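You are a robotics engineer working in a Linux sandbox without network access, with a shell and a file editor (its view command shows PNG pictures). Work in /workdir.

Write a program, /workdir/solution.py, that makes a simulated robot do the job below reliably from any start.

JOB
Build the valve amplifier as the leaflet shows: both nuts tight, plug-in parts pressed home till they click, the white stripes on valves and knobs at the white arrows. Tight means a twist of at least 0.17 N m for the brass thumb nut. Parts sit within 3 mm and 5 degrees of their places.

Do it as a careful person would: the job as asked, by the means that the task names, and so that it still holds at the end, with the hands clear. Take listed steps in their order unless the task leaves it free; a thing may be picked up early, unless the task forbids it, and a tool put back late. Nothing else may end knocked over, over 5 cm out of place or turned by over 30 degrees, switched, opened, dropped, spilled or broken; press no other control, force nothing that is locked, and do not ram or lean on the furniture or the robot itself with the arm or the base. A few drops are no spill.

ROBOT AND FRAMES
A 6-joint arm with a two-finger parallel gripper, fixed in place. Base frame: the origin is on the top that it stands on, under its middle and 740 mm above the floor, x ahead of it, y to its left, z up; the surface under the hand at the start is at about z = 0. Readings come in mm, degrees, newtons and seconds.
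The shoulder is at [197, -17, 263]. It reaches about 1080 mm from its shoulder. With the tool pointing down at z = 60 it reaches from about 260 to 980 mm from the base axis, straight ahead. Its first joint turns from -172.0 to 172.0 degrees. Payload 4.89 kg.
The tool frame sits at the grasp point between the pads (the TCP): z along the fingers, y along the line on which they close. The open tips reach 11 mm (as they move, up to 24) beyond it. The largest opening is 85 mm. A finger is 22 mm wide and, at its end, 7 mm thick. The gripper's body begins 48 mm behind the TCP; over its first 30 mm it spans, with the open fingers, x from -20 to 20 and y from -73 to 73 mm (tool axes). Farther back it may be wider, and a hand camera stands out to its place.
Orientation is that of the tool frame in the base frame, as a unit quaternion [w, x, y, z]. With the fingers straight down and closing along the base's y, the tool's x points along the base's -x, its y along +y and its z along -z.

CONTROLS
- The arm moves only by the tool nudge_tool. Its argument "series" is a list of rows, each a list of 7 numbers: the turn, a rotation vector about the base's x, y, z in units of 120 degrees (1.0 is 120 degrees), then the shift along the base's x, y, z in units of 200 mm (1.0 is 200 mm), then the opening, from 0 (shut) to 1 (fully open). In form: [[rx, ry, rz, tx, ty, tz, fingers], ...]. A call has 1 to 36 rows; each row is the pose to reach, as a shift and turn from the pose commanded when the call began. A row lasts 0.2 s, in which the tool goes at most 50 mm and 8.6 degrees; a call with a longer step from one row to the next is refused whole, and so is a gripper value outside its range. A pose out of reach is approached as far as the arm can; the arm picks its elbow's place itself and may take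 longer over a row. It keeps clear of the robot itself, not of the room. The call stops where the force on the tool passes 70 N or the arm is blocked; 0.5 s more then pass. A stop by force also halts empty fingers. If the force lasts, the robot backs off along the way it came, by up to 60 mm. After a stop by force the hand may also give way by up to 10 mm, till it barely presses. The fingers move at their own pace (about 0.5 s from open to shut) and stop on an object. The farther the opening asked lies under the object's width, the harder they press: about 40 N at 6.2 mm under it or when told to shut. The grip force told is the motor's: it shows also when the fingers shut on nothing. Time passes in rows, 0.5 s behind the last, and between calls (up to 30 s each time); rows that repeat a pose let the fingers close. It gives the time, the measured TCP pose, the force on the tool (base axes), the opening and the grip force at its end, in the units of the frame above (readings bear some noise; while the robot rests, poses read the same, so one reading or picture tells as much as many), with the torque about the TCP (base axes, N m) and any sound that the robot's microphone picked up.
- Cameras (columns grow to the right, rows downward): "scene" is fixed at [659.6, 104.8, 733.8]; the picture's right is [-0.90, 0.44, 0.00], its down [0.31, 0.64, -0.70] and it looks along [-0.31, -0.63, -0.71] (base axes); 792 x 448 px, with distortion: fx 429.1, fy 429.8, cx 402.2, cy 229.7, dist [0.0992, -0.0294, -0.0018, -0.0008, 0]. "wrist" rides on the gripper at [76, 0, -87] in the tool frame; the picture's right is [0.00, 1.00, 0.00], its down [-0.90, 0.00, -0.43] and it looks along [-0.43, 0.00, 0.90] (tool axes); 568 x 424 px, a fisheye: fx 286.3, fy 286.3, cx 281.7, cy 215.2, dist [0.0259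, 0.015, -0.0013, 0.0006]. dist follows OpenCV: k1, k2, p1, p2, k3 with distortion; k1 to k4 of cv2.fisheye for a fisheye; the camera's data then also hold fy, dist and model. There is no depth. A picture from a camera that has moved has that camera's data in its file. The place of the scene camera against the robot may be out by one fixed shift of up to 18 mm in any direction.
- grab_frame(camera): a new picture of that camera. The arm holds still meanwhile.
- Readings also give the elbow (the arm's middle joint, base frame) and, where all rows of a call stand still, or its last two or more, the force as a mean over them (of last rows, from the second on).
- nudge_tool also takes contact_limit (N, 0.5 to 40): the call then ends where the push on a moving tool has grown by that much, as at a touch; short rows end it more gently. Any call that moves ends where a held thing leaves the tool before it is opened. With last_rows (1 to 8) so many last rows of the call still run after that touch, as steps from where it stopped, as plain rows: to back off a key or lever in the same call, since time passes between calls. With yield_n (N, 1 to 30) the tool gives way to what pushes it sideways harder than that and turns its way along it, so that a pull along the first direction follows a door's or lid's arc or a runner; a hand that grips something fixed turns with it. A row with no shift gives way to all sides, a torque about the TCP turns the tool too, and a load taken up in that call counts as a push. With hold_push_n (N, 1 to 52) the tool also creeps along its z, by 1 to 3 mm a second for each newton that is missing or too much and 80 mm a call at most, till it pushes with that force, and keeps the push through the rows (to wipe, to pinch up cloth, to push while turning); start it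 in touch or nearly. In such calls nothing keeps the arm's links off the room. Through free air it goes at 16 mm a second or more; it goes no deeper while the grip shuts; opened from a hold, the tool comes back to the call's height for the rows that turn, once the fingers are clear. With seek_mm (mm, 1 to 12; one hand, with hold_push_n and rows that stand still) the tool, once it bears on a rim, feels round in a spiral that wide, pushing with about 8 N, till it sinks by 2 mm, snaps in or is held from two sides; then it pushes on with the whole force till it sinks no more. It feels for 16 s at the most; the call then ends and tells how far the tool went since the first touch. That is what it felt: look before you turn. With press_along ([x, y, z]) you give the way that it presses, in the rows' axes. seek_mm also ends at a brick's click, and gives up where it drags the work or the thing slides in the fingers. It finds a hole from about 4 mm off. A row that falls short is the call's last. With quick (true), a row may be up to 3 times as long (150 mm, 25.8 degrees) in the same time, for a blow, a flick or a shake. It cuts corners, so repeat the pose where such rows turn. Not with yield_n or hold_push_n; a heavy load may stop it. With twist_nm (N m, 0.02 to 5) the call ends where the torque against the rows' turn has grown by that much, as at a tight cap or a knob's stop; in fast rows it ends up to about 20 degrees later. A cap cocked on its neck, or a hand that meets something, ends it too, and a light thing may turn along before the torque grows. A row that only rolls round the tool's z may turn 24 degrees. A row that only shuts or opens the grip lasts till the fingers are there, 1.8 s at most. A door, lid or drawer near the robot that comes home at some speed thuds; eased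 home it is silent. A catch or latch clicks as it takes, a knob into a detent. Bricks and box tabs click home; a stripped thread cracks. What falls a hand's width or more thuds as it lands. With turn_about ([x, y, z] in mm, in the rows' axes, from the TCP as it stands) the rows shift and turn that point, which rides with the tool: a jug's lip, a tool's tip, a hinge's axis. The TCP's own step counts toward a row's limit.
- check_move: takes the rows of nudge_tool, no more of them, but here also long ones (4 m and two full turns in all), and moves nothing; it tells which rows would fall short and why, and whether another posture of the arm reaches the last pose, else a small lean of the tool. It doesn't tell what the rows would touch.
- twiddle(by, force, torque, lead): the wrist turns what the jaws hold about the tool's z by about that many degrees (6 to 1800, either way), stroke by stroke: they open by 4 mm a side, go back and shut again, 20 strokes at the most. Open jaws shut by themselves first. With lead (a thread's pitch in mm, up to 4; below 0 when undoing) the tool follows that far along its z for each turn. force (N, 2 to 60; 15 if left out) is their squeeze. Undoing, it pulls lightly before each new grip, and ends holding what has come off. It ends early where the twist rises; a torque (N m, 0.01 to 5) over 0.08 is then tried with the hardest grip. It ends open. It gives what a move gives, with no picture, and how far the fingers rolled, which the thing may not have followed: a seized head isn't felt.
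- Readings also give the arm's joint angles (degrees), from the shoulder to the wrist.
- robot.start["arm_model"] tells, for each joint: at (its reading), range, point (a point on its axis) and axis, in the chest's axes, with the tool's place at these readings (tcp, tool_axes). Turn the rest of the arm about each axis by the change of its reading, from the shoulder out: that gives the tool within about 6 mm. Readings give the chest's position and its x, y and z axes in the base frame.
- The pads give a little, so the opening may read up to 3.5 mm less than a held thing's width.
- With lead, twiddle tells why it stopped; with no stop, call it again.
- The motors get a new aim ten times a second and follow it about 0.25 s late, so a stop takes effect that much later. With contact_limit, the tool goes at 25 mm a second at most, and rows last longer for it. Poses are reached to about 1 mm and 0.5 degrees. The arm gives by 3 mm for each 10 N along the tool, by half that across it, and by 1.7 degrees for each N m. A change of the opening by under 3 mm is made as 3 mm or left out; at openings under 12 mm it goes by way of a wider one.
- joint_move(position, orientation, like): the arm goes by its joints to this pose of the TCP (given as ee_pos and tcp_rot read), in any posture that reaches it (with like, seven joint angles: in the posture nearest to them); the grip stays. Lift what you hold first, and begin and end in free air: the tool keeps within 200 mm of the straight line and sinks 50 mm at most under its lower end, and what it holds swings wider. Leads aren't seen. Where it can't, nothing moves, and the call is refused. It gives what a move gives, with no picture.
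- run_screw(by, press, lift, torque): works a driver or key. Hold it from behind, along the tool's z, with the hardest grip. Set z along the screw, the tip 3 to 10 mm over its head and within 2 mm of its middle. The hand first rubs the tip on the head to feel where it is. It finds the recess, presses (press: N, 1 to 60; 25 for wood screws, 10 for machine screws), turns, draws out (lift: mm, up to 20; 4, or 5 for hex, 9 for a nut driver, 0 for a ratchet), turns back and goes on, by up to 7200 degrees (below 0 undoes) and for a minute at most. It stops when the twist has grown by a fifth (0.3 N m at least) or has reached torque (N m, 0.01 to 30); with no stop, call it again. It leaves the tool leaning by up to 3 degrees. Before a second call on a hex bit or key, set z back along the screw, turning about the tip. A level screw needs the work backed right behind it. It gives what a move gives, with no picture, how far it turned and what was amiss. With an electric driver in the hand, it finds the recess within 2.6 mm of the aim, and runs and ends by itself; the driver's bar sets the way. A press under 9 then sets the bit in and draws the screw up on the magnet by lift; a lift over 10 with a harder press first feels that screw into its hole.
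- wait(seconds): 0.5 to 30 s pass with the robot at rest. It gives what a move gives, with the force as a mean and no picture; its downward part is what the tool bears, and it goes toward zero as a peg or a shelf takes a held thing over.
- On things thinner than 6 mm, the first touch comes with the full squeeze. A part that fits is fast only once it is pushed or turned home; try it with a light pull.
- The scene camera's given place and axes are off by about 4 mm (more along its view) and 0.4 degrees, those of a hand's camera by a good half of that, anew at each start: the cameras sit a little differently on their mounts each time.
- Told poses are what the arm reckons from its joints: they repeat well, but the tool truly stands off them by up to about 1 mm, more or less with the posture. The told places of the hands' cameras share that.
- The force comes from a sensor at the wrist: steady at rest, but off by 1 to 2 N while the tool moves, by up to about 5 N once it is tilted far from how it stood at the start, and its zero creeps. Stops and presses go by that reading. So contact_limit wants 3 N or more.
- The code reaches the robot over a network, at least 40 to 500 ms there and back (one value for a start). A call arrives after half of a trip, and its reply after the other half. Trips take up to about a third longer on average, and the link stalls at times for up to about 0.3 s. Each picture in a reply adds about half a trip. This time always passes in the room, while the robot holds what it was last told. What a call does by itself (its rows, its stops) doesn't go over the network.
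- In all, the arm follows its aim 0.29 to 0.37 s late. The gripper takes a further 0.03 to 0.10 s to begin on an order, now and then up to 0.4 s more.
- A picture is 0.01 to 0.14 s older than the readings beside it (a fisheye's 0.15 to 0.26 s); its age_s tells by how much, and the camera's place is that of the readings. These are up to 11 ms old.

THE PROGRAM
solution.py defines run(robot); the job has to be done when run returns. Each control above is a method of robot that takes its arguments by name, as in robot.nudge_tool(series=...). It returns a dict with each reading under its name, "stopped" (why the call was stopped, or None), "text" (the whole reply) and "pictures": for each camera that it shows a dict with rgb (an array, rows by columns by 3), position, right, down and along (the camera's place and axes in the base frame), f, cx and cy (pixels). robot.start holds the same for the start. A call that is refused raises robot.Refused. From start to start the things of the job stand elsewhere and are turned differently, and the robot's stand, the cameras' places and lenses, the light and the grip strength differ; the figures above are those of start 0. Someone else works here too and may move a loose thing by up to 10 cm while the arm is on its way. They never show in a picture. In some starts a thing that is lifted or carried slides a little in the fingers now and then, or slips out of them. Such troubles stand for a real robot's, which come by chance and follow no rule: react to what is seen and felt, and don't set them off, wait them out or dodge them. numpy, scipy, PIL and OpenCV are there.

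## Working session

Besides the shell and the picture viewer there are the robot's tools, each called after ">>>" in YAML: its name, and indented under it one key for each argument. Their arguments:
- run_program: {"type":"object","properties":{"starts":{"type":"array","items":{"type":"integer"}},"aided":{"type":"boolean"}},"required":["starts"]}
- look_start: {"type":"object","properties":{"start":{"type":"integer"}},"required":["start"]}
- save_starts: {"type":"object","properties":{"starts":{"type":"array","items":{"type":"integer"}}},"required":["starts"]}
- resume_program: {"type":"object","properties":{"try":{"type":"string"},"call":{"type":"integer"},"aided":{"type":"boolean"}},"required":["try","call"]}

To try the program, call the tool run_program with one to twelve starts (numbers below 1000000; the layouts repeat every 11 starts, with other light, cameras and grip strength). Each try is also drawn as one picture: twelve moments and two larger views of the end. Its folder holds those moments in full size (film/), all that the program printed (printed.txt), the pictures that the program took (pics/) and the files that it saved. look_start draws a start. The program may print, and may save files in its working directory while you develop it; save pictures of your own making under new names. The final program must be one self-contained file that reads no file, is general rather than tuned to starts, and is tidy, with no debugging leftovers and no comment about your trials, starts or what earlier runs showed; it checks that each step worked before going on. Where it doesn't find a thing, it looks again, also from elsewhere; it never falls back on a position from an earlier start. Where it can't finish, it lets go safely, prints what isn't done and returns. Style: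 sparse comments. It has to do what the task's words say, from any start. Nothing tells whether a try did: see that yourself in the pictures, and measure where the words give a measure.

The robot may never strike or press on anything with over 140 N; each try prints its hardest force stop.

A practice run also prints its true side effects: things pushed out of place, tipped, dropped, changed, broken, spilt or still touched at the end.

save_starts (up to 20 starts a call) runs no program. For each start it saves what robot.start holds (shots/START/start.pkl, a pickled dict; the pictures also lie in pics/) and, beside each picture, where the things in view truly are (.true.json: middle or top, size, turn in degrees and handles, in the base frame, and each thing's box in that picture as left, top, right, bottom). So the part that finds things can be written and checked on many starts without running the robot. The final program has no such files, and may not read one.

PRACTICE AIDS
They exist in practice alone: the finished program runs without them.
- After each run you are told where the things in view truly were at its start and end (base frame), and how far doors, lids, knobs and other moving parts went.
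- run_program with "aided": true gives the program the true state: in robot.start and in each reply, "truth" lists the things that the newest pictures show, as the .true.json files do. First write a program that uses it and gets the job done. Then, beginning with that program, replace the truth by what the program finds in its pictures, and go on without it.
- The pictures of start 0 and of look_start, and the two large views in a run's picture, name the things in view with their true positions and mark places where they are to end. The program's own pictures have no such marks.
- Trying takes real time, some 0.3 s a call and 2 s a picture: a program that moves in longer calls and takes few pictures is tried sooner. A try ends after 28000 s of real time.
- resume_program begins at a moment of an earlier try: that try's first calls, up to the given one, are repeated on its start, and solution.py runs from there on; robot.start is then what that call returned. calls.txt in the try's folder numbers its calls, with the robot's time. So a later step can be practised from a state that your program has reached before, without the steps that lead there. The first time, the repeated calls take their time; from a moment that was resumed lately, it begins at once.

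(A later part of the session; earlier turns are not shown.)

```bash
cd /workdir && cat src/k_plan.py; cat dev/z_dev.py; cat dev/rep.sh
```

```text
# ---------------------------------------------------------------- planning

SPINS = np.arange(0, 360, 15.0)


def below(height):
    return Box(Frame([0, 0, 0]), (-3000, -3000, -500), (3000, 3000, height))


def around(obstacles, point, reach=330):
    """The obstacles that matter to a hand near this point, without those that stand right under or over it."""
    return [thing for thing in obstacles if not isinstance(thing, Drum) or 4 < norm((thing.frame.p - point)[:2]) < reach]


def load_balls(held):
    kind = held.kind
    radius = min(kind.radius, kind.length / 2)
    ring = (kind.radius - radius) * heading(np.arange(0, 360, 60.0)) if kind.radius > radius else np.zeros((1, 3))
    points = (np.linspace(radius, kind.length - radius, 4)[:, None, None] * Z + ring).reshape(-1, 3)
    return np.c_[held.frame.world(points), np.full(len(points), radius + 2)]


def lifted(tool, height, load=None):
    """The tool pose straight above, with the hand and its load at that height or higher."""
    balls = hand_balls(25) if load is None else np.vstack([hand_balls(25), load])
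    lowest = (tool.world(balls[:, :3])[..., 2] - balls[:, 3]).min(-1)
    return tool.shifted(np.maximum(height - lowest, 0)[..., None] * Z)


def survey_poses(chassis, count, obstacles, done):
    """Tool poses that see the most of the table that earlier views have seen the least of."""
    x, y = grid(np.arange(-780, 781, 40), np.arange(-780, 781, 40))
    cells = chassis.p + np.c_[x, y, 0 * x]
    cells = cells[(np.hypot(x, y) < (760 if done else 640)) & Bench.in_reach(cells) & (PEDESTAL.distance(cells) > 0)]

    def sees(eyes):
        c = (cells - eyes.p[..., None, :]) @ eyes.R
        up, side = np.degrees(np.arctan2(-c[..., 1], c[..., 2])), np.degrees(np.arctan2(c[..., 0], np.hypot(c[..., 1], c[..., 2])))
        return ((up < 38) & (np.abs(side) < 47) & ((up > -7) | (up > -30) & (np.abs(side) < 15))) * np.minimum(430 / norm(c), 1.2) ** 1.5

    worth = np.interp(norm(cells - chassis.p), [350, 640], [1, 0.35]) * np.prod([1 - 0.5 * sees(view.eye) for view in done], 0)
    x, y, yaw = grid(np.arange(-480, 481, 60), np.arange(-480, 481, 60), [90, 135, 180, 225, 270])
    p = chassis.p + np.c_[x, y, 345 + 0 * x]
    poses = Frame(p, downward(bearing(p - SHOULDER) + yaw))[np.hypot(x, y) < (500 if done else 370)]
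    poses = poses[clearance(poses, 85, obstacles).min(0) > 15]
    good, chosen = sees(poses @ CAMERA), []
    for _ in range(count):
        chosen.append((good @ worth).argmax())
        worth = worth * (1 - 0.5 * good[chosen[-1]])
        good[norm((poses @ CAMERA).p - (poses @ CAMERA).p[chosen[-1]]) < 70] = 0
    return [poses[i] for i in chosen]


def viewpoint(arm, obstacles, target, slant, distance, earlier=()):
    """A tool pose that sees the target about so many degrees off the vertical, and from a new side."""
    yaw, pitch, far = grid(SPINS, [-40, -28, -16, -4, 10, 24], distance * np.array([1, 1.2, 1.5, 1.9]))
    poses = aimed(target, yaw, pitch, far)
    eyes = (poses @ CAMERA).p
    sight = unit(eyes - target)
    q = joints(poses)
    cost = (np.abs(between(sight, Z) - slant) / 8 + 5 * np.log(far / distance) + 9 * arm.shunned(poses)
            + norm((q - joints(arm.pose)) * [2, 1, 1, 1, 1, 1]) / 120)
    for view in earlier:
        cost = cost + 5 * np.maximum(1 - between(sight, unit(view.eye.p - target)) / (1.5 * slant + 15), 0)
    line = target + sight[:, None] * np.arange(25, 200, 9.0)[:, None]
    obstacles = around(obstacles, target, 400)
    cost = cost + 6 * (np.min([thing.distance(line).min(-1) for thing in obstacles], 0) < 6)
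    for group in np.array_split(np.argsort(cost), 8):
        room, ease, _ = clearance(poses[group], 85, obstacles + [below(TALLEST)])
        free = (room > 18) & (ease > 8)
        if free.any():
            return poses[group[free.argmax()]]
    raise Setback('no place to look from')


class Grasps:
    """Ways to hold a part across a given width, as tool poses in its frame.

    The fingers lean by `pitch` from the part's axis; their tips lie `aside` of that axis and at a `height` above the foot.
    `back` is how far the open hand withdraws, `tilt` how far from upright the part is to be let go.
    """

    def __init__(self, kind, width, gap, rows):
        self.kind, self.width, self.gap, self.opening, self.rows = kind, width, gap, width + gap, np.array(rows, float)
        self.spin, self.pitch, aside, height, self.tilt, self.cost = self.rows.T
        R, lean = downward(self.spin, self.pitch), np.radians(self.pitch)
        self.tools = Frame(aside[..., None] * heading(self.spin) + height[..., None] * Z - tip_reach(width) * R[..., 2], R)
        self.back = (10 + np.maximum((kind.length - height) * np.cos(lean), -height * np.cos(lean))
                     + aside * np.sin(lean) + kind.radius * np.abs(np.sin(lean)))

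    def __getitem__(self, i):
        return Grasps(self.kind, self.width, self.gap, self.rows[i])


def holds(kind, radius, pitch, tilt):
    """Places for the fingertips (aside, height) where the pads bite at that radius and the part can be set down; their cost."""
    aside, height = grid(np.arange(-15, 15.1, 1.0), np.arange(-12, kind.length + 12, 1 + kind.length // 40))
    sin, cos = np.sin(np.radians(pitch)), np.cos(np.radians(pitch))

    def inside(points, half, deepest):
        a, h = points[:, 0] - aside[:, None], points[:, 1] - height[:, None]
        return np.min([half - np.abs(a * cos + h * sin), h * cos - a * sin, deepest - h * cos + a * sin], 0)

    sides = np.array([(r, z) for r, low, high, _ in kind.drums for z in np.arange(low + 0.4, high, 0.8)])
    line, wider = sides[sides[:, 0] == radius] * [0, 1], sides[sides[:, 0] > radius][::2]
    bite, fouls = inside(line, 11, 30), np.zeros(len(aside), bool)
    for share in (-1, 0, 1) if len(wider) else ():
        fouls |= inside(np.c_[share * np.sqrt(wider[:, 0] ** 2 - radius ** 2), wider[:, 1]], 12, 45).max(1) > -1
    fouls |= (inside(kind.corners, 26, 999) > 0).any(1, where=(kind.corners[:, 1] - height[:, None]) * cos > 60)
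    up = np.array([-np.sign(pitch) * np.sin(np.radians(tilt)), np.cos(np.radians(tilt))])
    spare = np.c_[aside, height] @ up - 11 * abs(up @ [cos, sin]) - (kind.corners @ up).min()
    cost = (9 / np.clip(bite.max(1), 0.1, 8) + 8 / np.clip((bite > 0.5).sum(1), 1, 14) + np.maximum(2.5 - spare, 0) / 3
            + np.abs(line[bite.argmax(1), 1] - kind.balance) / 40)
    return np.c_[aside, height, cost][(bite.max(1) > 2.2) & (spare > 0.5) & ~fouls]


def loose_grasps(part, radius, gap, ways):
    """The firmest grasps that keep the fingertips off the ground, for each way (pitch, tilt, cost) and each side."""
    kind, up, rows = part.kind, part.frame.R.T @ Z, []
    rolls = np.arange(-37.5, 38, 7.5)
    spins = SPINS if part.level else np.r_[rolls, rolls + 180] + bearing(up)
    ground = kind.corners @ [norm(up[:2]), up[2]]
    for pitch, tilt, extra in ways:
        pads = holds(kind, radius, pitch, tilt)
        for spin, R in zip(spins, downward(spins, pitch)):
            slant = between(R[:, 2], -up)
            spare = (pads[:, :2] @ [heading(spin) @ up, up[2]] - 11 * abs(R[:, 0] @ up) - (radius + gap / 2 + 7) * abs(R[:, 1] @ up)
                     - ground.min())
            cost = (pads[:, 2] + extra + np.maximum(3 - spare, 0) / 2 + max(slant - 45, 0) / 8 + 4 * abs(R[:, 1] @ up) + (13 - gap) / 3)
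            zones = np.where((spare > 1.2) & (slant < 71), pads[:, 1] // 24 * (kind.length > 40), np.nan)
            for zone in np.unique(zones[np.isfinite(zones)]):
                i = np.where(zones == zone, cost, np.inf).argmin()
                rows.append((spin, pitch, *pads[i, :2], tilt, cost[i]))
    return Grasps(kind, 2 * radius, gap, np.reshape(rows, (-1, 6)))


def approach(tool, grasp, skyline):
    """The poses by which the open hand comes to a tool pose."""
    near = tool.shifted(-np.multiply(grasp.back, tool.axis.T).T)
    return [lifted(near, skyline), near, tool]


def effort(arm, tools, grasps, obstacles, skyline):
    """The cost of working at these tool poses: tight room and joints near their ends; infinite where the hand doesn't fit."""
    room, ease, lowest = clearance(tools, grasps.opening, obstacles)
    cost = np.where((room > 0.3) & (ease > -22) & (lowest > 0.4), 0.0, np.inf)
    i = np.nonzero(cost == 0)[0]
    if len(i):
        over, near, tools = [poses[i] for poses in approach(tools, grasps, skyline)]
        path = [tools.shifted(9 * Z), tools.shifted(35 * Z), lifted(tools, skyline + 20), near, near.shifted(40 * Z), over]
        room, ease_above, _ = np.min([clearance(poses, grasps.opening, obstacles) for poses in path], 0)
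        ease, roll = np.minimum(ease[i], ease_above), np.abs(joints(tools)[:, 5])
        tight = np.maximum(11 - room, 0) ** 2 / 9 + np.maximum(6 - ease, 0) / 4 + 4 * (ease < 1) + np.maximum(roll - 155, 0) / 8
        cost[i] = np.where((room > 1) & (ease > -22), tight + 6 * arm.shunned(tools) + roll / (40 if grasps.kind is NUT else 300), np.inf)
    return cost


def plan_direct(arm, bench, part, seat):
    """The cheapest way straight to the seat: cost, grasp, and the part's frame on the seat."""
    kind, best = part.kind, (np.inf, None, None)
    here, there = [around(bench.obstacles(part), point) for point in (part.middle, seat.p)]
    for pitch in (0,) if kind in (NUT, RING) else (0, 10, -10, 20, -20, 32, -32, 45, -45):
        aside, height = np.clip(pitch / 5, -6, 6) * np.cos(np.radians(pitch)), kind.tips + 11 * abs(np.sin(np.radians(pitch)))
        for gap in (13, 7):
            extra = abs(pitch) * (0.4 if kind.length < 30 else 0.15) + (13 - gap) / 3
            if extra >= best[0]:
                continue
            grasps = Grasps(kind, kind.width, gap, [(spin, pitch, aside, height, 0, 0) for spin in SPINS])
            take = effort(arm, part.frame @ grasps.tools, grasps, here, bench.skyline(part.middle))
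            put = effort(arm, seat @ grasps.tools, grasps, there, bench.skyline(seat.p))
            if kind.stripe:
                stripe_shown = np.cos(np.radians(SPINS)) * np.sin(np.radians(27 - 0.85 * pitch))
                take = put = (take + put + np.clip(40 * (0.48 - stripe_shown), 0, 9) * kind.domed) / 2
            if take.min() + put.min() + extra < best[0]:
                spun = Frame([0, 0, 0], turn(Z, SPINS[put.argmin()] - SPINS[take.argmin()]))
                best = (take.min() + put.min() + extra, grasps[take.argmin()], seat @ spun)
    return best


def free_spots(bench, part):
    """Open places on the table, in easy reach."""
    cells = bench.cells[::5, ::5].reshape(-1, 3)
    cells = cells[(bench.inland(cells) > 60) & (np.abs(norm((cells - SHOULDER)[:, :2]) - 630) < 200)]
    room = np.min([thing.distance(cells + 12 * Z) for thing in bench.obstacles(part)], 0)
    cost = (np.maximum(120 - room, 0) + np.maximum(170 - bench.inland(cells), 0) * 0.7 + norm(cells - bench.chassis.p) / 25
            + np.abs(norm((cells - SHOULDER)[:, :2]) - 620) / 15 + 999 * (room < 55))
    spots = []
    for cell in cells[np.argsort(cost)]:
        if len(spots) < 5 and all(norm(cell - spot) > 90 for spot in spots):
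            spots.append(cell)
    return spots


def plan_aside(arm, bench, part, grasp, spots):
    """Where to set down a part in this grasp: the cost and its frame there. It is laid only so that it can be stood up next."""
    kind, best = grasp.kind, (np.inf, None)
    R = turn(Z, SPINS) @ turn(Y, np.sign(grasp.pitch) * grasp.tilt) @ turn(Z, -grasp.spin)
    height = -(kind.corners @ heading(90 - grasp.tilt)[:2]).min()
    righting = Grasps(kind, grasp.width, 13, (0, -52, 0, kind.balance, 0, 0))
    for rank, spot in enumerate(spots):
        if rank < best[0]:
            places, obstacles = Frame(spot + height * Z - kind.length / 2 * R[..., 2] * [1, 1, 0], R), around(bench.obstacles(part), spot)
            put = effort(arm, places @ grasp.tools, grasp, obstacles, bench.skyline(spot)) + rank
            if grasp.tilt == 90:
                lying = Frame(places.p, turn(Z, bearing(places.axis)) @ np.array([Z, -Y, X]).T)
                put += np.minimum(effort(arm, lying @ righting.tools, righting, obstacles, bench.skyline(spot)), 15)
                put += np.abs(wrap(bearing(places.axis) - bearing(spot - SHOULDER) - 90)) / 45
            best = min(best, (put.min(), places[put.argmin()]), key=lambda plan: plan[0])
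    return best


def ways_down(part):
    """Pitch, tilt and cost of the ways to set a part down: on its foot, so that it falls on its foot, or else on its side."""
    kind, ways = part.kind, []
    for pitch in (0, 12, 22, 32, 42, 52, 62, 72, 82, 92, 102, 110, 116, 124, 132, 140, 148, 156):
        if pitch <= 72:
            ways.append((pitch, 0, pitch / 30 + max(pitch - 52, 0) / 10))
        if kind.length < 2 * kind.radius and 6 < pitch - 46 < kind.tipping - 8:
            ways.append((pitch, pitch - 46, 2 + pitch / 25))
        elif pitch > 52 and kind is not PLATE and not part.upright:
            ways.append((pitch, 90, 18 + max(pitch - 135, 0) / 6))
    return ways + [(-pitch, tilt, cost) for pitch, tilt, cost in ways if pitch]


def plan_staging(arm, bench, part, ways):
    """The cheapest way to bring a part to an open place."""
    kind, best, options = part.kind, (np.inf, None, None), []
    obstacles, spots = around(bench.obstacles(part), part.middle), free_spots(bench, part)
    for radius in {r for r, _, _, colour in kind.drums if r > 7.5 and colour != OPEN}:
        for gap in (13, 7):
            grasps = loose_grasps(part, radius, gap, ways)
            take = grasps.cost + effort(arm, part.frame @ grasps.tools, grasps, obstacles, bench.skyline(part.middle))
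            for pitch, tilt in set(zip(grasps.pitch, grasps.tilt)):
                i = np.where((grasps.pitch == pitch) & (grasps.tilt == tilt), take, np.inf).argmin()
                options.append((take[i], grasps[i]))
    for take, grasp in sorted(options, key=lambda option: option[0]):
        if take < best[0]:
            put, place = plan_aside(arm, bench, part, grasp, spots)
            best = min(best, (take + put, grasp, place), key=lambda plan: plan[0])
    return best




import json, traceback, time, pickle
np.set_printoptions(suppress=True, precision=2, linewidth=200)
DEV = dict(clock=0, truth=None, n=0, looks=[], calls=0, sb=0)
def log(*a):
    DEV['sb'] += a[0] == 'SETBACK' if isinstance(a[0], str) else 0
    print(f"{DEV['clock']:.0f}s #{DEV['calls']}", *[f'{x:.2f}' if isinstance(x, (float, np.floating)) else x for x in a], file=open('log.txt', 'a'))
def show(p):
    s = f"<{p.kind.name[:5]} {p.middle.round(1)} s{p.score:.1f}" + ('' if p.upright else f' ax{p.axis.round(2)}')
    T = [t for t in DEV['truth'] or [] if p.kind.name.split()[0][:5] in t['name'] and (p.kind is not TRANSFORMER or 'transf' in t['name'])]
    if T:
        t = min(T, key=lambda t: norm(p.middle - t['centre'])); d = t['centre'] - p.middle
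        if norm(d) < 25: s += f" T{d.round(1)}" + (f" y{t['yaw'] - 90:.0f}" if p.kind.stripe else '') + (f" t{t['tilt']}" if t['tilt'] else '')
    return s + '>'
class Spy:
    def __init__(s, r): s.r = r; s.start = r.start; s.Refused = r.Refused
    def __getattr__(s, n):
        def f(**k):
            assert DEV['calls'] < 1150 and DEV['sb'] < 9, 'dev cap'
            d = getattr(s.r, n)(**k); DEV['calls'] += 1
            DEV['clock'] = d.get('clock', DEV['clock']); DEV['gf'] = d.get('gripper_force')
            if n == 'grab_frame':
                DEV['truth'] = d.get('truth')
                DEV['looks'].append(dict(call=DEV['calls'], p=d.get('ee_pos'), q=d.get('tcp_rot'), o=d.get('opening'), truth=d.get('truth'), mount=View.mount.tolist(), last=DEV.get('last')))
            elif 'ee_pos' in d: DEV['last'] = (d['ee_pos'], d['tcp_rot'], d['opening'])
            if n == 'check_move' and 'would fall short' in d['text']: log('check:', d['text'][:200])
            if d.get('heard') and d['heard'] != 'snap': log('HEARD', d['heard'])
            return d
        return f
_run = run
def run(robot):
    DEV['truth'] = robot.start.get('truth')
    try: _run(Spy(robot))
    except Exception: log(traceback.format_exc()); print('CRASH')
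    json.dump(DEV['looks'], open('looks.json', 'w'), default=lambda x: np.asarray(x).tolist())
    log('END cpu', time.process_time())
#!/bin/sh
for d in "$@"; do echo "== $d"; f=/workdir/runs/$d/log.txt
grep "table\|SETB\|HEARD\|look failed\|Error\|END\|find chassis" $f | cut -c1-170
grep "stock" $f | awk '{printf "stock@%s:%s:%s ", $2,$4,$5} END{print ""}'
grep " IN " $f | awk '{printf "%s ", substr($4,1,4); for(i=5;i<=NF;i++) if ($i ~ /^-?[0-9]/ || $i ~ /pop/) printf "%s ", $i; printf "| "} END{print ""}'
grep "  error" $f | awk '{printf "%s:%s ", substr($5,2,4), $4} END{print ""}'
grep " after <\(recti\|power\|knob\)" $f | sed 's/.*after <\(....\).* \([^ ]*\) want.*/\1:\2/' | tr '\n' ' '; echo
grep "stripe seen None" $f | wc -l | sed 's/^/stripe unseen /'
grep " grip " $f | awk '{print $NF}' | sort -n | tail -1 | sed 's/^/grip force /'
grep -c "set down" $f | sed 's/^/staged /'
done
```

```bash
cd /workdir && cat src/m_job.py
```

```text
# ---------------------------------------------------------------- the job

PROBES = [np.zeros(3), *1.3 * heading(np.arange(0, 360, 60.0)), *2.6 * heading(np.arange(30, 390, 40.0))]
PUSHES = (15, 20, 26, 32, 40)
NUT_TORQUE, NUT_LEAD = 0.23, 1.0


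class Builder:
    def __init__(self, robot):
        self.robot, self.arm, self.bench = robot, Arm(robot), None
        self.held, self.grasp, self.chassis_in_doubt, self.sweeps = None, None, False, 0

    # ------------------------------------------------------------ looking

    def obstacles(self):
        return self.bench.obstacles() + [below(TALLEST)]

    def survey(self, chassis, count, obstacles, earlier=()):
        poses, views = survey_poses(chassis, count, obstacles, earlier), []
        self.arm.asked = 85
        while poses:
            nearest = np.argmin([norm((joints(pose) - joints(self.arm.pose)) * [2, 1, 1, 1, 1, 1]) for pose in poses])
            with suppress(Setback):
                self.arm.travel(poses.pop(nearest), obstacles)
            views.append(self.arm.look())
        return views

    def look_at(self, target, slant, distance, earlier=(), without=None):
        self.arm.asked = 85
        for _ in range(3):
            pose = viewpoint(self.arm, self.bench.obstacles(without), target, slant, distance, earlier)
            with suppress(Setback):
                self.arm.travel(pose, self.obstacles())
                break
            log('look failed', pose.p, self.arm.stopped)  #dbg
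            self.arm.failed.append(pose)
        return self.arm.look()

    def sight(self, view, without=None):
        sight = Sight(view, self.bench)
        sight.claim([part for part in self.bench.parts + self.bench.fitted if part is not without])
        return sight

    def get_bearings(self):
        """Finds the chassis, the things round it and the parts."""
        arm, views = self.arm, [View(self.robot.start['pictures']['scene'])]
        arm.line(Frame([*arm.pose.p[:2], max(345, arm.pose.p[2])], arm.pose.R))
        guess = spot_chassis(views + [arm.look()])
        for attempt in range(3):
            guess = guess or Frame(arm.pose.p * [1, 1, 0])
            aisle = Box(Frame(SHOULDER, turn(Z, bearing(guess.p - SHOULDER))), (-260, -300, -3000), (norm(guess.p - SHOULDER), 300, 3000))
            views = self.survey(guess, 14, [below(275), Walls(aisle, Drum(guess, 500, -3000, 3000))], views if attempt else ())
            chassis = find_chassis(views, guess, calibrate=True)
            if chassis and norm(chassis.p - guess.p) < 120:
                break
            guess = chassis or spot_chassis(views)
        if chassis is None:
            raise Setback('no chassis in sight')
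        self.bench = Bench(chassis, views)
        log('table', self.bench.table.local(SHOULDER), self.bench.table.local(chassis.p), self.bench.foam and self.bench.foam.p, bool(self.bench.leaflet), self.bench.tone)  #dbg
        self.take_stock(views, BY_PLAINNESS)
        self.measure_chassis(views)

    def take_stock(self, views, kinds):
        """Finds these kinds in the views; while some are missing it looks closely at the foam, then wider over the table."""
        bench = self.bench
        for stage in range(4):
            if stage > 1:
                views = views + self.survey(bench.chassis, 7, bench.obstacles() + [below(200)], views)
            if stage != 1:
                take_stock(bench, [Sight(view, bench) for view in views], kinds)
            elif bench.foam and any(kind.nest and bench.lacks(kind) for kind in kinds):
                self.hunt([kind for kind in kinds if kind.nest], bench.foam.p)
            log('stock', stage, len(bench.parts), *[show(part) for part in bench.parts])  #dbg
            if not any(map(bench.lacks, kinds)):
                break

    def measure_chassis(self, overview=()):
        bench, views = self.bench, []
        for slant, distance in ((18, 165), (18, 165), (18, 165), (18, 165), (40, 190), (40, 190))[:6 if overview else 3]:
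            views.append(self.look_at(bench.chassis.world([0, -5, 70]), slant, distance, views))
        chassis, share = fit_chassis(bench.chassis, [*views, *overview], (4, 2, 1.5), bool(overview), bench.covers())
        log('chassis', chassis.p, bearing(chassis.R[:, 0]), share, View.mount)  #dbg
        if (share or 0) < SOME_RIMS:
            chassis = find_chassis(self.survey(bench.chassis, 8, bench.obstacles() + [below(220)]), bench.chassis, fitted=bench.fitted)
            if chassis is None:
                raise Setback('the chassis is not where it was')
        bench.move_chassis(chassis)
        self.chassis_in_doubt = (share or 0) < SOME_RIMS

    def hunt(self, kinds, near):
        """Looks for missing parts round a place."""
        bench, views = self.bench, []
        for _ in range(3):
            views.append(self.look_at(near * [1, 1, 0], 28, 310, views))
        take_stock(bench, [Sight(view, bench) for view in views], kinds, near, 210)
        log('hunt', near, *[show(part) for part in bench.parts if part.kind in kinds])  #dbg

    def study(self, part):
        """The part as it shows from close by, or None where it isn't there."""
        views, sights, seen = [], [], part
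        for count in range(1, 7):
            slant = 46 if seen.kind.domed and seen.kind.stripe and seen.upright else 27
            views.append(self.look_at(seen.middle, slant, 190, views, without=part))
            sights.append(self.sight(views[-1], part))
            if count == 1:
                continue
            seen = reconsider(seen, self.bench, sights)
            plain = [rating(seen, [sight]) > LIKELY - 0.3 for sight in sights]
            log('study', show(seen), [round(float(rating(seen, [sight])), 1) for sight in sights])  #dbg
            sights = [sight for sight, good in zip(sights, plain) if good]
            if count - len(sights) > 1:
                return None
            if plain[-1] and len(sights) >= (2 if seen.level else 3):
                if not (seen.kind.stripe and seen.upright):
                    break
                seen.stripe = find_stripe(seen, [sight.view for sight in sights])
                log('stripe', None if seen.stripe is None else bearing(seen.stripe))  #dbg
                if seen.stripe is not None:
                    break
        return seen

    def sweep(self, kind):
        """Searches the whole table for a part; the second time it charts everything anew."""
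        self.sweeps += 1
        views = self.survey(self.bench.chassis, 14, self.bench.obstacles() + [below(200)])
        if self.sweeps == 2:
            self.bench.chart(views)
        self.take_stock(views, BY_PLAINNESS if self.sweeps == 2 else [kind])

    def locate(self, kind):
        bench = self.bench
        for _ in range(12):
            if not bench.loose(kind):
                if self.sweeps == 3:
                    break
                self.sweep(kind)
                continue
            part = min(bench.loose(kind), key=lambda part: norm(part.middle - self.arm.pose.p) + 500 * (not part.upright) + 900 * part.awkward)
            seen = self.study(part)
            bench.parts.remove(part)
            if seen is None:
                bench.ghosts.append(part)
                self.hunt([kind], part.middle)
                continue
            bench.parts.append(seen)
            if seen.kind is kind:
                return seen
        raise Setback(f'no {kind.name} in sight')

    # ------------------------------------------------------------ handling

    def plan(self, part, seat, staged):
        """A grasp that the arm can reach, the place to bring the part to, and whether that is its seat."""
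        arm, bench = self.arm, self.bench
        for _ in range(14):
            ready = part.upright and (part.stripe is not None or not part.kind.stripe)
            straight = plan_direct(arm, bench, part, seat) if ready else (np.inf, None, None)
            aside = plan_staging(arm, bench, part, ways_down(part)) if straight[0] > 5 + 10 * staged else (np.inf, None, None)
            direct = straight[0] < aside[0] + 4
            cost, grasp, place = straight if direct else aside
            if grasp is None:
                break
            log('plan', direct, cost, grasp.rows, grasp.gap, place.p, joints(part.frame @ grasp.tools), joints(place @ grasp.tools))  #dbg
            if arm.reaches(approach(part.frame @ grasp.tools, grasp, bench.skyline(part.middle)), self.obstacles()):
                return grasp, place, direct
            arm.failed += [part.frame @ grasp.tools] * 2
        part.awkward = True
        raise Setback(f'no way to take the {part.kind.name}')

    def pick(self, part, grasp):
        arm, kind, bench = self.arm, part.kind, self.bench
        over, near, tool = approach(part.frame @ grasp.tools, grasp, bench.skyline(part.middle))
        arm.asked = grasp.opening
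        arm.travel(over, self.obstacles())
        self.grasp = grasp
        arm.line(near, 25)
        arm.arrive(near)
        view = arm.look()
        seen, _ = trace(part, [view], SLIDE / 2, (3, 1.5))
        log('near', show(seen), seen.foot - part.foot, rating(seen, [self.sight(view, part)]), _)  #dbg
        if rating(seen, [self.sight(view, part)]) < LIKELY - 0.8:
            raise Setback(f'the {kind.name} has been moved')
        sight = unit(view.eye.p - part.middle)
        shift, depthwise = seen.foot - part.foot, unit(sight * [1, 1, 0])
        part.foot += shift - depthwise * (shift @ depthwise) * np.interp(between(sight, Z), [35, 55], [0, 1])
        _, near, tool = approach(part.frame @ grasp.tools, grasp, 0)
        arm.settle(near)
        if arm.feel(tool, 6, 5) > 2.5:
            arm.failed.append(tool)
            raise Setback('the fingers met something')
        arm.settle(tool)
        arm.grip(grasp.width - 3 if kind is RING else 0)
        log('grip', arm.opening, arm.force, arm.pose.p - tool.p, DEV['gf'])  #dbg
        if not self.grips():
            arm.failed.append(tool)
            raise Setback(f'the grip on the {kind.name} is wrong')
        held = part.moved(arm.pose.inverse())
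        held = held.moved(Frame([0, 0, 0], swing(held.axis, unit(held.axis * [1, 0, 1]))))
        held.foot[1] = 0
        bench.parts.remove(part)
        bench.ghosts.clear()
        self.held, arm.load = held, load_balls(held)
        arm.line(arm.pose.shifted(20 * Z), 6, rest=0)
        self.check_hold()
        arm.line(lifted(arm.pose, bench.skyline(part.middle), arm.load), 25)
        self.check_hold()

    def grips(self):
        return abs(self.arm.opening - self.grasp.width) < (1.8 if self.grasp.kind is RING else 3.2)

    def check_hold(self):
        if not self.grips():
            raise Setback(f'the {self.held.kind.name} slipped out')

    def tool_for(self, place):
        """The tool pose that puts the held part at that frame."""
        wanted = place @ self.grasp.tools
        R = swing(wanted.R @ self.held.axis, place.axis) @ wanted.R
        if self.held.stripe is not None and place.axis[2] > 0.99 and place.p[2] > 30:
            R = turn(Z, bearing(place.R[:, 0]) - bearing(R @ self.held.stripe)) @ R
        return Frame(place.p - R @ self.held.foot, R)

    def carry(self, place, gap):
        self.arm.travel(lifted(self.tool_for(place).shifted(gap * Z), self.bench.skyline(place.p), self.arm.load), self.obstacles())
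        self.check_hold()

    def lower(self, place, gap):
        """Brings the held part down to that gap above a place, and sees how it sits in the fingers."""
        arm, tool = self.arm, self.tool_for(place).shifted(gap * Z)
        arm.line(tool, 20)
        self.check_hold()
        arm.arrive(tool)
        view = arm.look()
        before = self.held  #dbg
        self.held = trace_held(self.held, view)
        log('hold', show(before.moved(view.tool)), 'change', view.tool.R @ (self.held.foot - before.foot), None if before.stripe is None else (round(bearing(view.tool.R @ before.stripe), 1), round(bearing(view.tool.R @ self.held.stripe), 1)))  #dbg
        return view

    def let_go(self):
        arm, grasp = self.arm, self.grasp
        arm.relax()
        self.held = arm.load = self.grasp = None
        arm.grip(grasp.opening)
        over, near, _ = approach(arm.pose, grasp, self.bench.skyline(arm.pose.p))
        arm.line(near, 12, rest=0)
        arm.line(over, 25)

    def set_down(self, place):
        self.carry(place, 18)
        self.lower(place, 18)
        self.arm.feel(self.tool_for(place).shifted(-10 * Z), 3.5, 2)
        log('set down', (self.arm.pose.p - self.tool_for(place).p)[2], self.arm.force)  #dbg
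        self.check_hold()
        self.bench.parts.append(Part(self.held.kind, place.p, place.axis))
        self.let_go()

    def sighted_chassis(self, view):
        """The chassis by what is known and by this view, which is believed where they differ plainly."""
        bench = self.bench
        seen, share = fit_chassis(bench.chassis, [view], (4, 2, 1.5), covers=bench.covers() + self.held.moved(view.tool).solids())
        off = norm(seen.world(SOCKETS) - bench.chassis.world(SOCKETS)).mean()
        log('local', view.tool.R.T @ (seen.p - bench.chassis.p), off, share)  #dbg
        if share is not None and share < SOME_RIMS - 0.05:
            self.chassis_in_doubt = True
            raise Setback('the chassis has been moved')
        if (share or 0) < PLAIN_RIMS:
            return bench.chassis
        if off > 1.2:
            self.chassis_in_doubt = True
            return seen
        return Frame((seen.p + bench.chassis.p) / 2, turn(Z, bearing(seen.R[:, 0] + bench.chassis.R[:, 0])))

    def left(self, seat):
        """How far the held part still is above its seat."""
        log('  at', self.arm.pose.p - self.tool_for(seat).p, self.arm.force, self.arm.heard, 'STOP' * bool(self.arm.stopped))  #dbg
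        self.check_hold()
        return (self.arm.pose.p - self.tool_for(seat).p)[2]

    def clicked(self):
        return self.arm.heard.rfind('snap') > self.arm.heard.rfind('pop')

    def insert(self, seat):
        arm, kind, spot = self.arm, self.held.kind, self.bench.chassis.inverse() @ seat
        gap = kind.mouth + 12
        self.carry(seat, gap)
        seat = self.sighted_chassis(arm.look()) @ spot
        seat = self.sighted_chassis(self.lower(seat, gap)) @ spot
        arm.heard = ''
        self.enter(seat)
        (self.tighten if kind is NUT else self.press_in_line if kind.stripe else self.press)(seat)
        log('IN', kind.name, (arm.pose.p - self.tool_for(seat).p)[2], arm.heard)  #dbg
        self.bench.fitted.append(Part(kind, self.bench.chassis.world(spot.p)))
        self.let_go()

    def enter(self, seat):
        """Feels the held part into its hole or onto its post."""
        arm, kind, goal = self.arm, self.held.kind, self.tool_for(seat)
        for probe in PROBES:
            above = goal.shifted(probe + (kind.mouth + 4) * Z)
            arm.line(above, 6)
            arm.settle(above)
            arm.feel(goal.shifted(probe - 2 * Z), 4, 3)
            if kind is NUT:
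                return
            if self.left(seat) > 1.5:
                arm.feel(goal.shifted(probe - 4 * Z), 10, 2)
            if self.left(seat) < 0.62 * kind.mouth:
                return
            self.chassis_in_doubt = True
            arm.relax()
            arm.line(arm.pose.shifted(3 * Z), rest=0)
        raise Setback(f'the {kind.name} does not go in')

    def press(self, seat):
        """Presses no harder than it takes, since the pads would slide."""
        arm, kind = self.arm, self.held.kind
        for force in [push for push in PUSHES if push > kind.clicks] if kind.clicks else [18]:
            if self.clicked() if kind.clicks else self.left(seat) < 2:
                break
            arm.relax()
            arm.feel(arm.pose.shifted(-(self.left(seat) + 2 + 0.5 * force) * Z), force, 1.5)
            log('  pressed', force, arm.heard)  #dbg
        if not (self.clicked() if kind.clicks else self.left(seat) < 3.5):
            raise Setback(f'the {kind.name} does not go home')

    def press_in_line(self, seat):
        """Turns the stripe to the arrow and presses. A valve that has clicked turns only once it is drawn up again."""
        arm, kind = self.arm, self.held.kind
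        for _ in range(5):
            arm.relax()
            view = arm.look()
            part = self.held.moved(view.tool)
            part.foot[2] = max(part.foot[2], seat.p[2])
            part.stripe = held_stripe(part, view)
            self.held, error = part.moved(view.tool.inverse()), wrap(bearing(seat.R[:, 0]) - bearing(part.stripe))
            log('  error', error, show(part), self.clicked())  #dbg
            if self.clicked() and abs(error) < (3.4 if kind.domed else 2.5):
                return
            if self.clicked() and kind.domed:
                arm.line(arm.pose.shifted(12 * Z), 2)
            if abs(error) > 1:
                arm.line(Frame(part.foot, turn(Z, error)) @ Frame(-part.foot) @ arm.pose, rest=2)
            self.press(seat)
        print(f'The stripe on a {kind.name} may be off its arrow.')

    def tighten(self, seat):
        arm, rolled = self.arm, 0
        if abs(self.left(seat) - NUT.mouth) > 4:
            raise Setback('the thumb nut does not meet its stud')
        for _ in range(5):
            rolled += arm.order('twiddle', by=1800, lead=NUT_LEAD, torque=NUT_TORQUE, force=15)['fingers rolled']
            log('twiddle', rolled, arm.pose.p, arm.opening, arm.stopped)  #dbg
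            if arm.stopped or rolled > 9 * 360:
                break
        if 'torque' not in (arm.stopped or '') or rolled < 3 * 360:
            arm.order('twiddle', by=-360 - min(rolled, 720), lead=-NUT_LEAD, force=40)
            arm.grip(0)
            raise Setback('the thumb nut does not run down its stud')

    def recover(self):
        """Gets the hand empty and clear after a setback."""
        arm, held = self.arm, self.held
        if held and self.grips():
            with suppress(Setback):
                arm.relax()
                if arm.feel(arm.pose.shifted(15 * Z), 12) < 4:
                    arm.line(lifted(arm.pose, self.bench.skyline(arm.pose.p), arm.load), 12)
                    self.check_hold()
                    place = plan_aside(arm, self.bench, None, self.grasp, free_spots(self.bench, None))[1]
                    if place:
                        self.set_down(place)
        held, where = self.held, arm.pose.p
        if self.grasp:
            self.let_go()
        if held:
            self.hunt([held.kind], where)

    def fit(self, kind, spot):
        bench, staged, count, self.sweeps = self.bench, 0, len(self.bench.fitted), 0
        for _ in range(12):
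            try:
                if self.chassis_in_doubt:
                    self.measure_chassis()
                part = self.locate(kind)
                grasp, place, direct = self.plan(part, bench.chassis @ Frame(spot, turn(Z, -90.0)), staged)
                self.pick(part, grasp)
                (self.insert if direct else self.set_down)(place)
                staged += 1
            except Setback as setback:
                log('SETBACK', setback, '|', self.arm.stopped, self.arm.pose.p)  #dbg
                with suppress(Setback):
                    self.recover()
            if len(bench.fitted) > count:
                view = self.arm.look()  #dbg
                seen, share = trace(bench.fitted[-1], [view], np.array([0.3, 0.3, 3, 0.1, 0.1, 0.1]), (4, 2))  #dbg
                stripe = find_stripe(bench.fitted[-1], [view]) if kind.stripe else None  #dbg
                log('after', show(seen), seen.foot - bench.fitted[-1].foot, share, None if stripe is None else wrap(bearing(stripe) - bearing(-bench.chassis.R[:, 1])), 'want y', bearing(bench.chassis.R[:, 0]) - 90)  #dbg
                return
        raise Setback(f'the {kind.name} could not be fitted')

    def build(self):
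        self.get_bearings()
        for kind in STEPS:
            for spot in kind.seats:
                self.fit(kind, spot)

    def stand_clear(self):
        arm = self.arm
        with suppress(Setback):
            if self.grasp:
                self.let_go()
            arm.asked = 85
            if self.bench:
                arm.travel(viewpoint(arm, self.bench.obstacles(), self.bench.chassis.world([0, 0, 70]), 25, 330), self.obstacles())

    def undone(self):
        fitted = [part.kind for part in self.bench.fitted] if self.bench else []
        return [kind.name for kind in STEPS for _ in kind.seats[fitted.count(kind):]]


def run(robot):
    builder = Builder(robot)
    try:
        builder.build()
    except Setback as setback:
        print(f'Stopped: {setback}. Not fitted: {", ".join(builder.undone())}.')
    builder.stand_clear()
```

>>> run_program:
  starts: [33,34,25,26]
  aided: true

```text
start 33: the program ran to its end; ended at 1287 s after 631 calls; force stops 0; side effects: none; picture: runs/023_start33/film.png
truly, at the start (base frame, mm): amplifier chassis middle [370.0, -625.0, 52.0], turned -177.0 degrees; ring transformer middle [189.0, -964.0, 14.0], turned -25.0 degrees; clamp plate middle [139.0, -522.0, 6.0], turned -172.0 degrees; ring transformer middle [88.0, -858.0, 14.0], turned -10.0 degrees; clamp plate middle [111.0, -644.0, 6.0], turned -136.0 degrees; red damper ring middle [492.0, -165.0, 6.0], turned -84.0 degrees; red damper ring middle [220.0, -480.0, 6.0], turned 99.0 degrees; brass thumb nut middle [428.0, -783.0, 7.0], turned -50.0 degrees; brass thumb nut middle [238.0, -785.0, 7.0], turned -158.0 degrees; power valve middle [295.0, -472.0, 46.0], turned 20.0 degrees; driver valve middle [254.0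, -374.0, 29.0], turned 103.0 degrees; blue capacitor middle [366.0, -868.0, 23.0], turned -78.0 degrees; black knob middle [350.0, -236.0, 9.0], turned 81.0 degrees; power valve middle [208.0, -422.0, 46.0], turned -73.0 degrees; driver valve middle [254.0, -265.0, 42.0], turned 90.0 degrees; blue capacitor middle [219.0, -875.0, 23.0], turned -107.0 degrees
truly, at the end (base frame, mm): amplifier chassis middle [370.0, -625.0, 52.0], turned -177.0 degrees; ring transformer middle [477.0, -671.0, 72.0], turned 22.0 degrees; clamp plate middle [268.0, -682.0, 92.0], turned -178.0 degrees; ring transformer middle [268.0, -683.0, 72.0], turned 24.0 degrees; clamp plate middle [477.0, -671.0, 92.0], turned -117.0 degrees; red damper ring middle [407.0, -563.0, 73.0], turned -109.0 degrees; red damper ring middle [327.0, -568.0, 73.0], turned 116.0 degrees; brass thumb nut middle [268.0, -683.0, 104.0], turned 135.0 degrees; brass thumb nut middle [478.0, -671.0, 104.0], turned 33.0 degrees; power valve middle [298.0, -621.0, 105.0], turned 179.0 degrees; driver valve middle [327.0, -567.0, 89.0], turned 107.0 degrees; blue capacitor middle [331.0, -688.0, 81.0], turned -56.0 degrees; black knob middle [252.0, -573.0, 70.0], turned -179.0 degrees; power valve middle [442.0, -613.0, 105.0], turned -176.0 degrees; driver valve middle [407.0, -563.0, 89.0], turned 93.0 degrees; blue capacitor middle [416.0, -683.0, 81.0], turned -44.0 degrees

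start 34: the program ran to its end; ended at 1556 s after 636 calls; force stops 0; side effects: none; picture: runs/023_start34/film.png
truly, at the start (base frame, mm): amplifier chassis middle [285.0, -550.0, 52.0], turned 90.0 degrees; ring transformer middle [562.0, -703.0, 14.0], turned 51.0 degrees; clamp plate middle [506.0, -573.0, 6.0], turned 48.0 degrees; ring transformer middle [308.0, -912.0, 14.0], turned 147.0 degrees; clamp plate middle [225.0, -905.0, 6.0], turned 90.0 degrees; red damper ring middle [439.0, -263.0, 6.0], turned 149.0 degrees; red damper ring middle [365.0, -157.0, 6.0], turned -92.0 degrees; brass thumb nut middle [413.0, -630.0, 7.0], turned -6.0 degrees; brass thumb nut middle [372.0, -840.0, 7.0], turned 49.0 degrees; power valve middle [132.0, -257.0, 46.0], turned -15.0 degrees; driver valve middle [307.0, -327.0, 42.0], turned 89.0 degrees; blue capacitor middle [457.0, -752.0, 23.0], turned 161.0 degrees; black knob middle [543.0, -297.0, 9.0], turned -134.0 degrees; power valve middle [240.0, -257.0, 52.0], turned 89.0 degrees; driver valve middle [348.0, -254.0, 29.0], turned 29.0 degrees; blue capacitor middle [168.0, -785.0, 23.0], turned -125.0 degrees
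truly, at the end (base frame, mm): amplifier chassis middle [285.0, -550.0, 52.0], turned 90.0 degrees; ring transformer middle [233.0, -444.0, 72.0], turned 21.0 degrees; clamp plate middle [233.0, -655.0, 92.0], turned 18.0 degrees; ring transformer middle [233.0, -654.0, 72.0], turned 147.0 degrees; clamp plate middle [233.0, -445.0, 92.0], turned 89.0 degrees; red damper ring middle [345.0, -510.0, 73.0], turned 180.0 degrees; red damper ring middle [345.0, -590.0, 73.0], turned -92.0 degrees; brass thumb nut middle [233.0, -445.0, 104.0], turned 104.0 degrees; brass thumb nut middle [233.0, -655.0, 104.0], turned -129.0 degrees; power valve middle [293.0, -622.0, 105.0], turned 90.0 degrees; driver valve middle [345.0, -510.0, 89.0], turned 134.0 degrees; blue capacitor middle [225.0, -593.0, 81.0], turned 146.0 degrees; black knob middle [343.0, -435.0, 70.0], turned 90.0 degrees; power valve middle [293.0, -478.0, 105.0], turned 90.0 degrees; driver valve middle [345.0, -590.0, 89.0], turned 74.0 degrees; blue capacitor middle [225.0, -507.0, 81.0], turned -125.0 degrees

start 25: the program ran to its end; ended at 1488 s after 746 calls; force stops 0; side effects: none; picture: runs/023_start25/film.png
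truly, at the start (base frame, mm): amplifier chassis middle [302.0, -440.0, 52.0], turned -4.0 degrees; ring transformer middle [286.0, -991.0, 14.0], turned -159.0 degrees; clamp plate middle [200.0, -595.0, 6.0], turned -110.0 degrees; ring transformer middle [-22.0, -824.0, 14.0], turned -17.0 degrees; clamp plate middle [123.0, -768.0, 6.0], turned 157.0 degrees; red damper ring middle [57.0, -495.0, 6.0], turned 116.0 degrees; red damper ring middle [302.0, -217.0, 6.0], turned -170.0 degrees; brass thumb nut middle [293.0, -579.0, 7.0], turned 68.0 degrees; brass thumb nut middle [322.0, -635.0, 7.0], turned -67.0 degrees; power valve middle [1.0, -274.0, 15.0], turned -174.0 degrees; driver valve middle [243.0, -249.0, 29.0], turned -173.0 degrees; blue capacitor middle [276.0, -695.0, 23.0], turned 167.0 degrees; black knob middle [455.0, -244.0, 9.0], turned 133.0 degrees; power valve middle [126.0, -266.0, 35.0], turned 175.0 degrees; driver valve middle [205.0, -215.0, 42.0], turned 90.0 degrees; blue capacitor middle [51.0, -626.0, 23.0], turned -128.0 degrees
truly, at the end (base frame, mm): amplifier chassis middle [302.0, -438.0, 52.0], turned -4.0 degrees; ring transformer middle [202.0, -379.0, 72.0], turned 168.0 degrees; clamp plate middle [410.0, -393.0, 91.0], turned -84.0 degrees; ring transformer middle [411.0, -394.0, 72.0], turned 24.0 degrees; clamp plate middle [202.0, -379.0, 91.0], turned 147.0 degrees; red damper ring middle [338.0, -501.0, 73.0], turned 142.0 degrees; red damper ring middle [258.0, -496.0, 73.0], turned 173.0 degrees; brass thumb nut middle [411.0, -394.0, 104.0], turned -96.0 degrees; brass thumb nut middle [201.0, -379.0, 104.0], turned 97.0 degrees; power valve middle [230.0, -441.0, 105.0], turned -5.0 degrees; driver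 valve middle [338.0, -501.0, 89.0], turned -177.0 degrees; blue capacitor middle [350.0, -381.0, 81.0], turned -152.0 degrees; black knob middle [413.0, -504.0, 70.0], turned -4.0 degrees; power valve middle [374.0, -451.0, 105.0], turned -4.0 degrees; driver valve middle [258.0, -495.0, 89.0], turned 86.0 degrees; blue capacitor middle [264.0, -376.0, 80.0], turned -67.0 degrees

start 26: the program ran to its end; ended at 1642 s after 704 calls; force stops 0; side effects: none; picture: runs/023_start26/film.png
truly, at the start (base frame, mm): amplifier chassis middle [349.0, -532.0, 52.0], turned -162.0 degrees; ring transformer middle [199.0, -735.0, 14.0], turned -24.0 degrees; clamp plate middle [117.0, -826.0, 6.0], turned -93.0 degrees; ring transformer middle [43.0, -767.0, 14.0], turned -171.0 degrees; clamp plate middle [76.0, -941.0, 6.0], turned 28.0 degrees; red damper ring middle [40.0, -556.0, 6.0], turned 36.0 degrees; red damper ring middle [279.0, -355.0, 6.0], turned -102.0 degrees; brass thumb nut middle [344.0, -716.0, 7.0], turned 18.0 degrees; brass thumb nut middle [288.0, -733.0, 7.0], turned -178.0 degrees; power valve middle [60.0, -293.0, 46.0], turned 180.0 degrees; driver valve middle [205.0, -335.0, 42.0], turned 90.0 degrees; blue capacitor middle [335.0, -845.0, 23.0], turned 144.0 degrees; black knob middle [401.0, -244.0, 9.0], turned 159.0 degrees; power valve middle [137.0, -265.0, 52.0], turned 90.0 degrees; driver valve middle [205.0, -265.0, 42.0], turned 90.0 degrees; blue capacitor middle [191.0, -857.0, 23.0], turned -176.0 degrees
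truly, at the end (base frame, mm): amplifier chassis middle [349.0, -532.0, 52.0], turned -162.0 degrees; ring transformer middle [266.0, -613.0, 72.0], turned -47.0 degrees; clamp plate middle [265.0, -613.0, 91.0], turned -88.0 degrees; ring transformer middle [465.0, -549.0, 72.0], turned -168.0 degrees; clamp plate middle [466.0, -549.0, 91.0], turned 46.0 degrees; red damper ring middle [369.0, -463.0, 73.0], turned 71.0 degrees; red damper ring middle [293.0, -487.0, 73.0], turned -100.0 degrees; brass thumb nut middle [266.0, -614.0, 104.0], turned -161.0 degrees; brass thumb nut middle [465.0, -549.0, 104.0], turned 27.0 degrees; power valve middle [415.0, -502.0, 105.0], turned -162.0 degrees; driver valve middle [293.0, -487.0, 89.0], turned 108.0 degrees; blue capacitor middle [327.0, -602.0, 81.0], turned -169.0 degrees; black knob middle [222.0, -512.0, 70.0], turned -163.0 degrees; power valve middle [278.0, -546.0, 105.0], turned -162.0 degrees; driver valve middle [369.0, -462.0, 89.0], turned -177.0 degrees; blue capacitor middle [409.0, -575.0, 81.0], turned 157.0 degrees
```

```bash
cd /workdir && dev/rep.sh 023_start33 023_start34 023_start25 023_start26
```

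```text
== 023_start33
33s #27 find chassis [ 369.88 -628.57    0.  ] 0.92
33s #27 table [553.27  97.97 262.9 ] [ -75.3  -211.91    0.  ] [ 220.91 -268.      0.  ] True [ 5.22  0.08 -0.15  0.  ]
236s #128 SETBACK the clamp plate has been moved | None [ 111.1 -645.    44.8]
1287s #631 END cpu 84.34
stock@#27:0:18 
ring 0.10 | ring 0.00 | clam 0.30 | clam 0.20 | thum 2.60 | thum -0.40 | fuse -0.30 | capa 0.00 | capa 0.20 | rect 0.10 | powe 0.70 | powe -0.00 | driv 0.30 | driv 0.90 | damp 0.10 | damp -0.40 | knob -0.00 | knob -0.00 | 
rect:0.26 rect:0.54 powe:-0.16 powe:-0.25 powe:-0.41 powe:-0.51 knob:-0.47 knob:1.37 knob:0.16 knob:0.63 
rect:-0.89 powe:None powe:-0.09 knob:-1.73 knob:0.06 
stripe unseen 2
grip force 43.20
staged 1
== 023_start34
49s #30 find chassis [ 283.46 -550.22    0.  ] 0.96
49s #30 table [550.3  150.74 262.9 ] [  0.08 -72.72   0.  ] [ 275.54 -258.49    0.  ] True [ 5.28  0.07 -0.18  0.  ]
253s #114 SETBACK the clamp plate slipped out | stopped in row 4: the held thing left the tool; the commanded pose is now the measured one [ 226.  -902.9   48.8]
356s #165 SETBACK the grip on the clamp plate is wrong | None [ 515.4 -570.    23.3]
1556s #636 END cpu 85.86
stock@#30:0:18 
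ring -0.10 | ring -0.10 | clam -0.30 | clam -0.20 | thum -0.70 | thum 0.20 | fuse -0.70 | capa 0.32 | capa 0.10 | rect 0.20 | powe 0.10 | powe -0.01 | driv 0.30 | driv 0.30 | damp -0.10 | damp 0.10 | knob 0.00 | knob 0.20 | 
rect:-0.14 rect:0.10 powe:-0.12 powe:-0.24 powe:-0.34 powe:-0.69 knob:-0.50 knob:-0.20 knob:0.22 knob:0.17 
rect:-0.59 powe:-0.17 powe:0.24 knob:-0.78 knob:0.65 
stripe unseen 0
grip force 35.30
staged 1
== 023_start25
34s #30 find chassis [ 303.11 -437.95    0.  ] 0.96
34s #30 table [499.54  50.98 262.9 ] [  61.6  -192.13    0.  ] [ 177.01 -214.95    0.  ] True [ 5.33 -0.03 -0.08  0.  ]
1488s #746 END cpu 102.34
stock@#30:0:18 
ring 0.10 | ring -0.10 | clam -0.10 | clam 0.10 | thum -2.50 | thum -1.90 | fuse -0.15 | capa -0.30 | capa 0.49 | rect 0.01 | powe 0.00 | powe 0.20 | driv -0.10 | driv -5.36 | damp -0.10 | damp -0.10 | knob 0.10 | knob -0.00 | 
rect:0.46 rect:0.54 powe:0.31 powe:0.39 powe:0.40 powe:0.71 knob:-0.03 knob:0.04 knob:-0.21 knob:0.25 
rect:None powe:None powe:-0.21 knob:0.75 knob:0.03 
stripe unseen 0
grip force 32.30
staged 6
== 023_start26
48s #30 find chassis [ 350.2  -533.99    0.  ] 0.88
48s #30 table [549.36  50.64 262.9 ] [  15.37 -239.56    0.  ] [ 173.72 -265.63    0.  ] True [ 5.33  0.06 -0.13  0.  ]
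130s #52 SETBACK the ring transformer has been moved | None [ 199.2 -734.7   57.7]
1642s #704 END cpu 100.02
stock@#30:0:18 
ring -0.10 | ring 0.10 | clam -0.20 | clam 0.10 | thum 0.50 | thum -1.10 | fuse -1.40 | capa -0.10 | capa -0.10 | rect 0.30 | powe 0.00 | powe 0.00 | driv 0.30 | driv 0.30 | damp -0.10 | damp -0.60 | knob 0.00 | knob 0.20 | 
rect:0.04 rect:0.15 powe:0.83 powe:1.06 powe:-0.03 powe:0.09 knob:0.26 knob:0.42 knob:-0.17 knob:0.15 
rect:None powe:-0.18 powe:-0.19 knob:-0.52 knob:-0.21 
stripe unseen 0
grip force 36.30
staged 4
```

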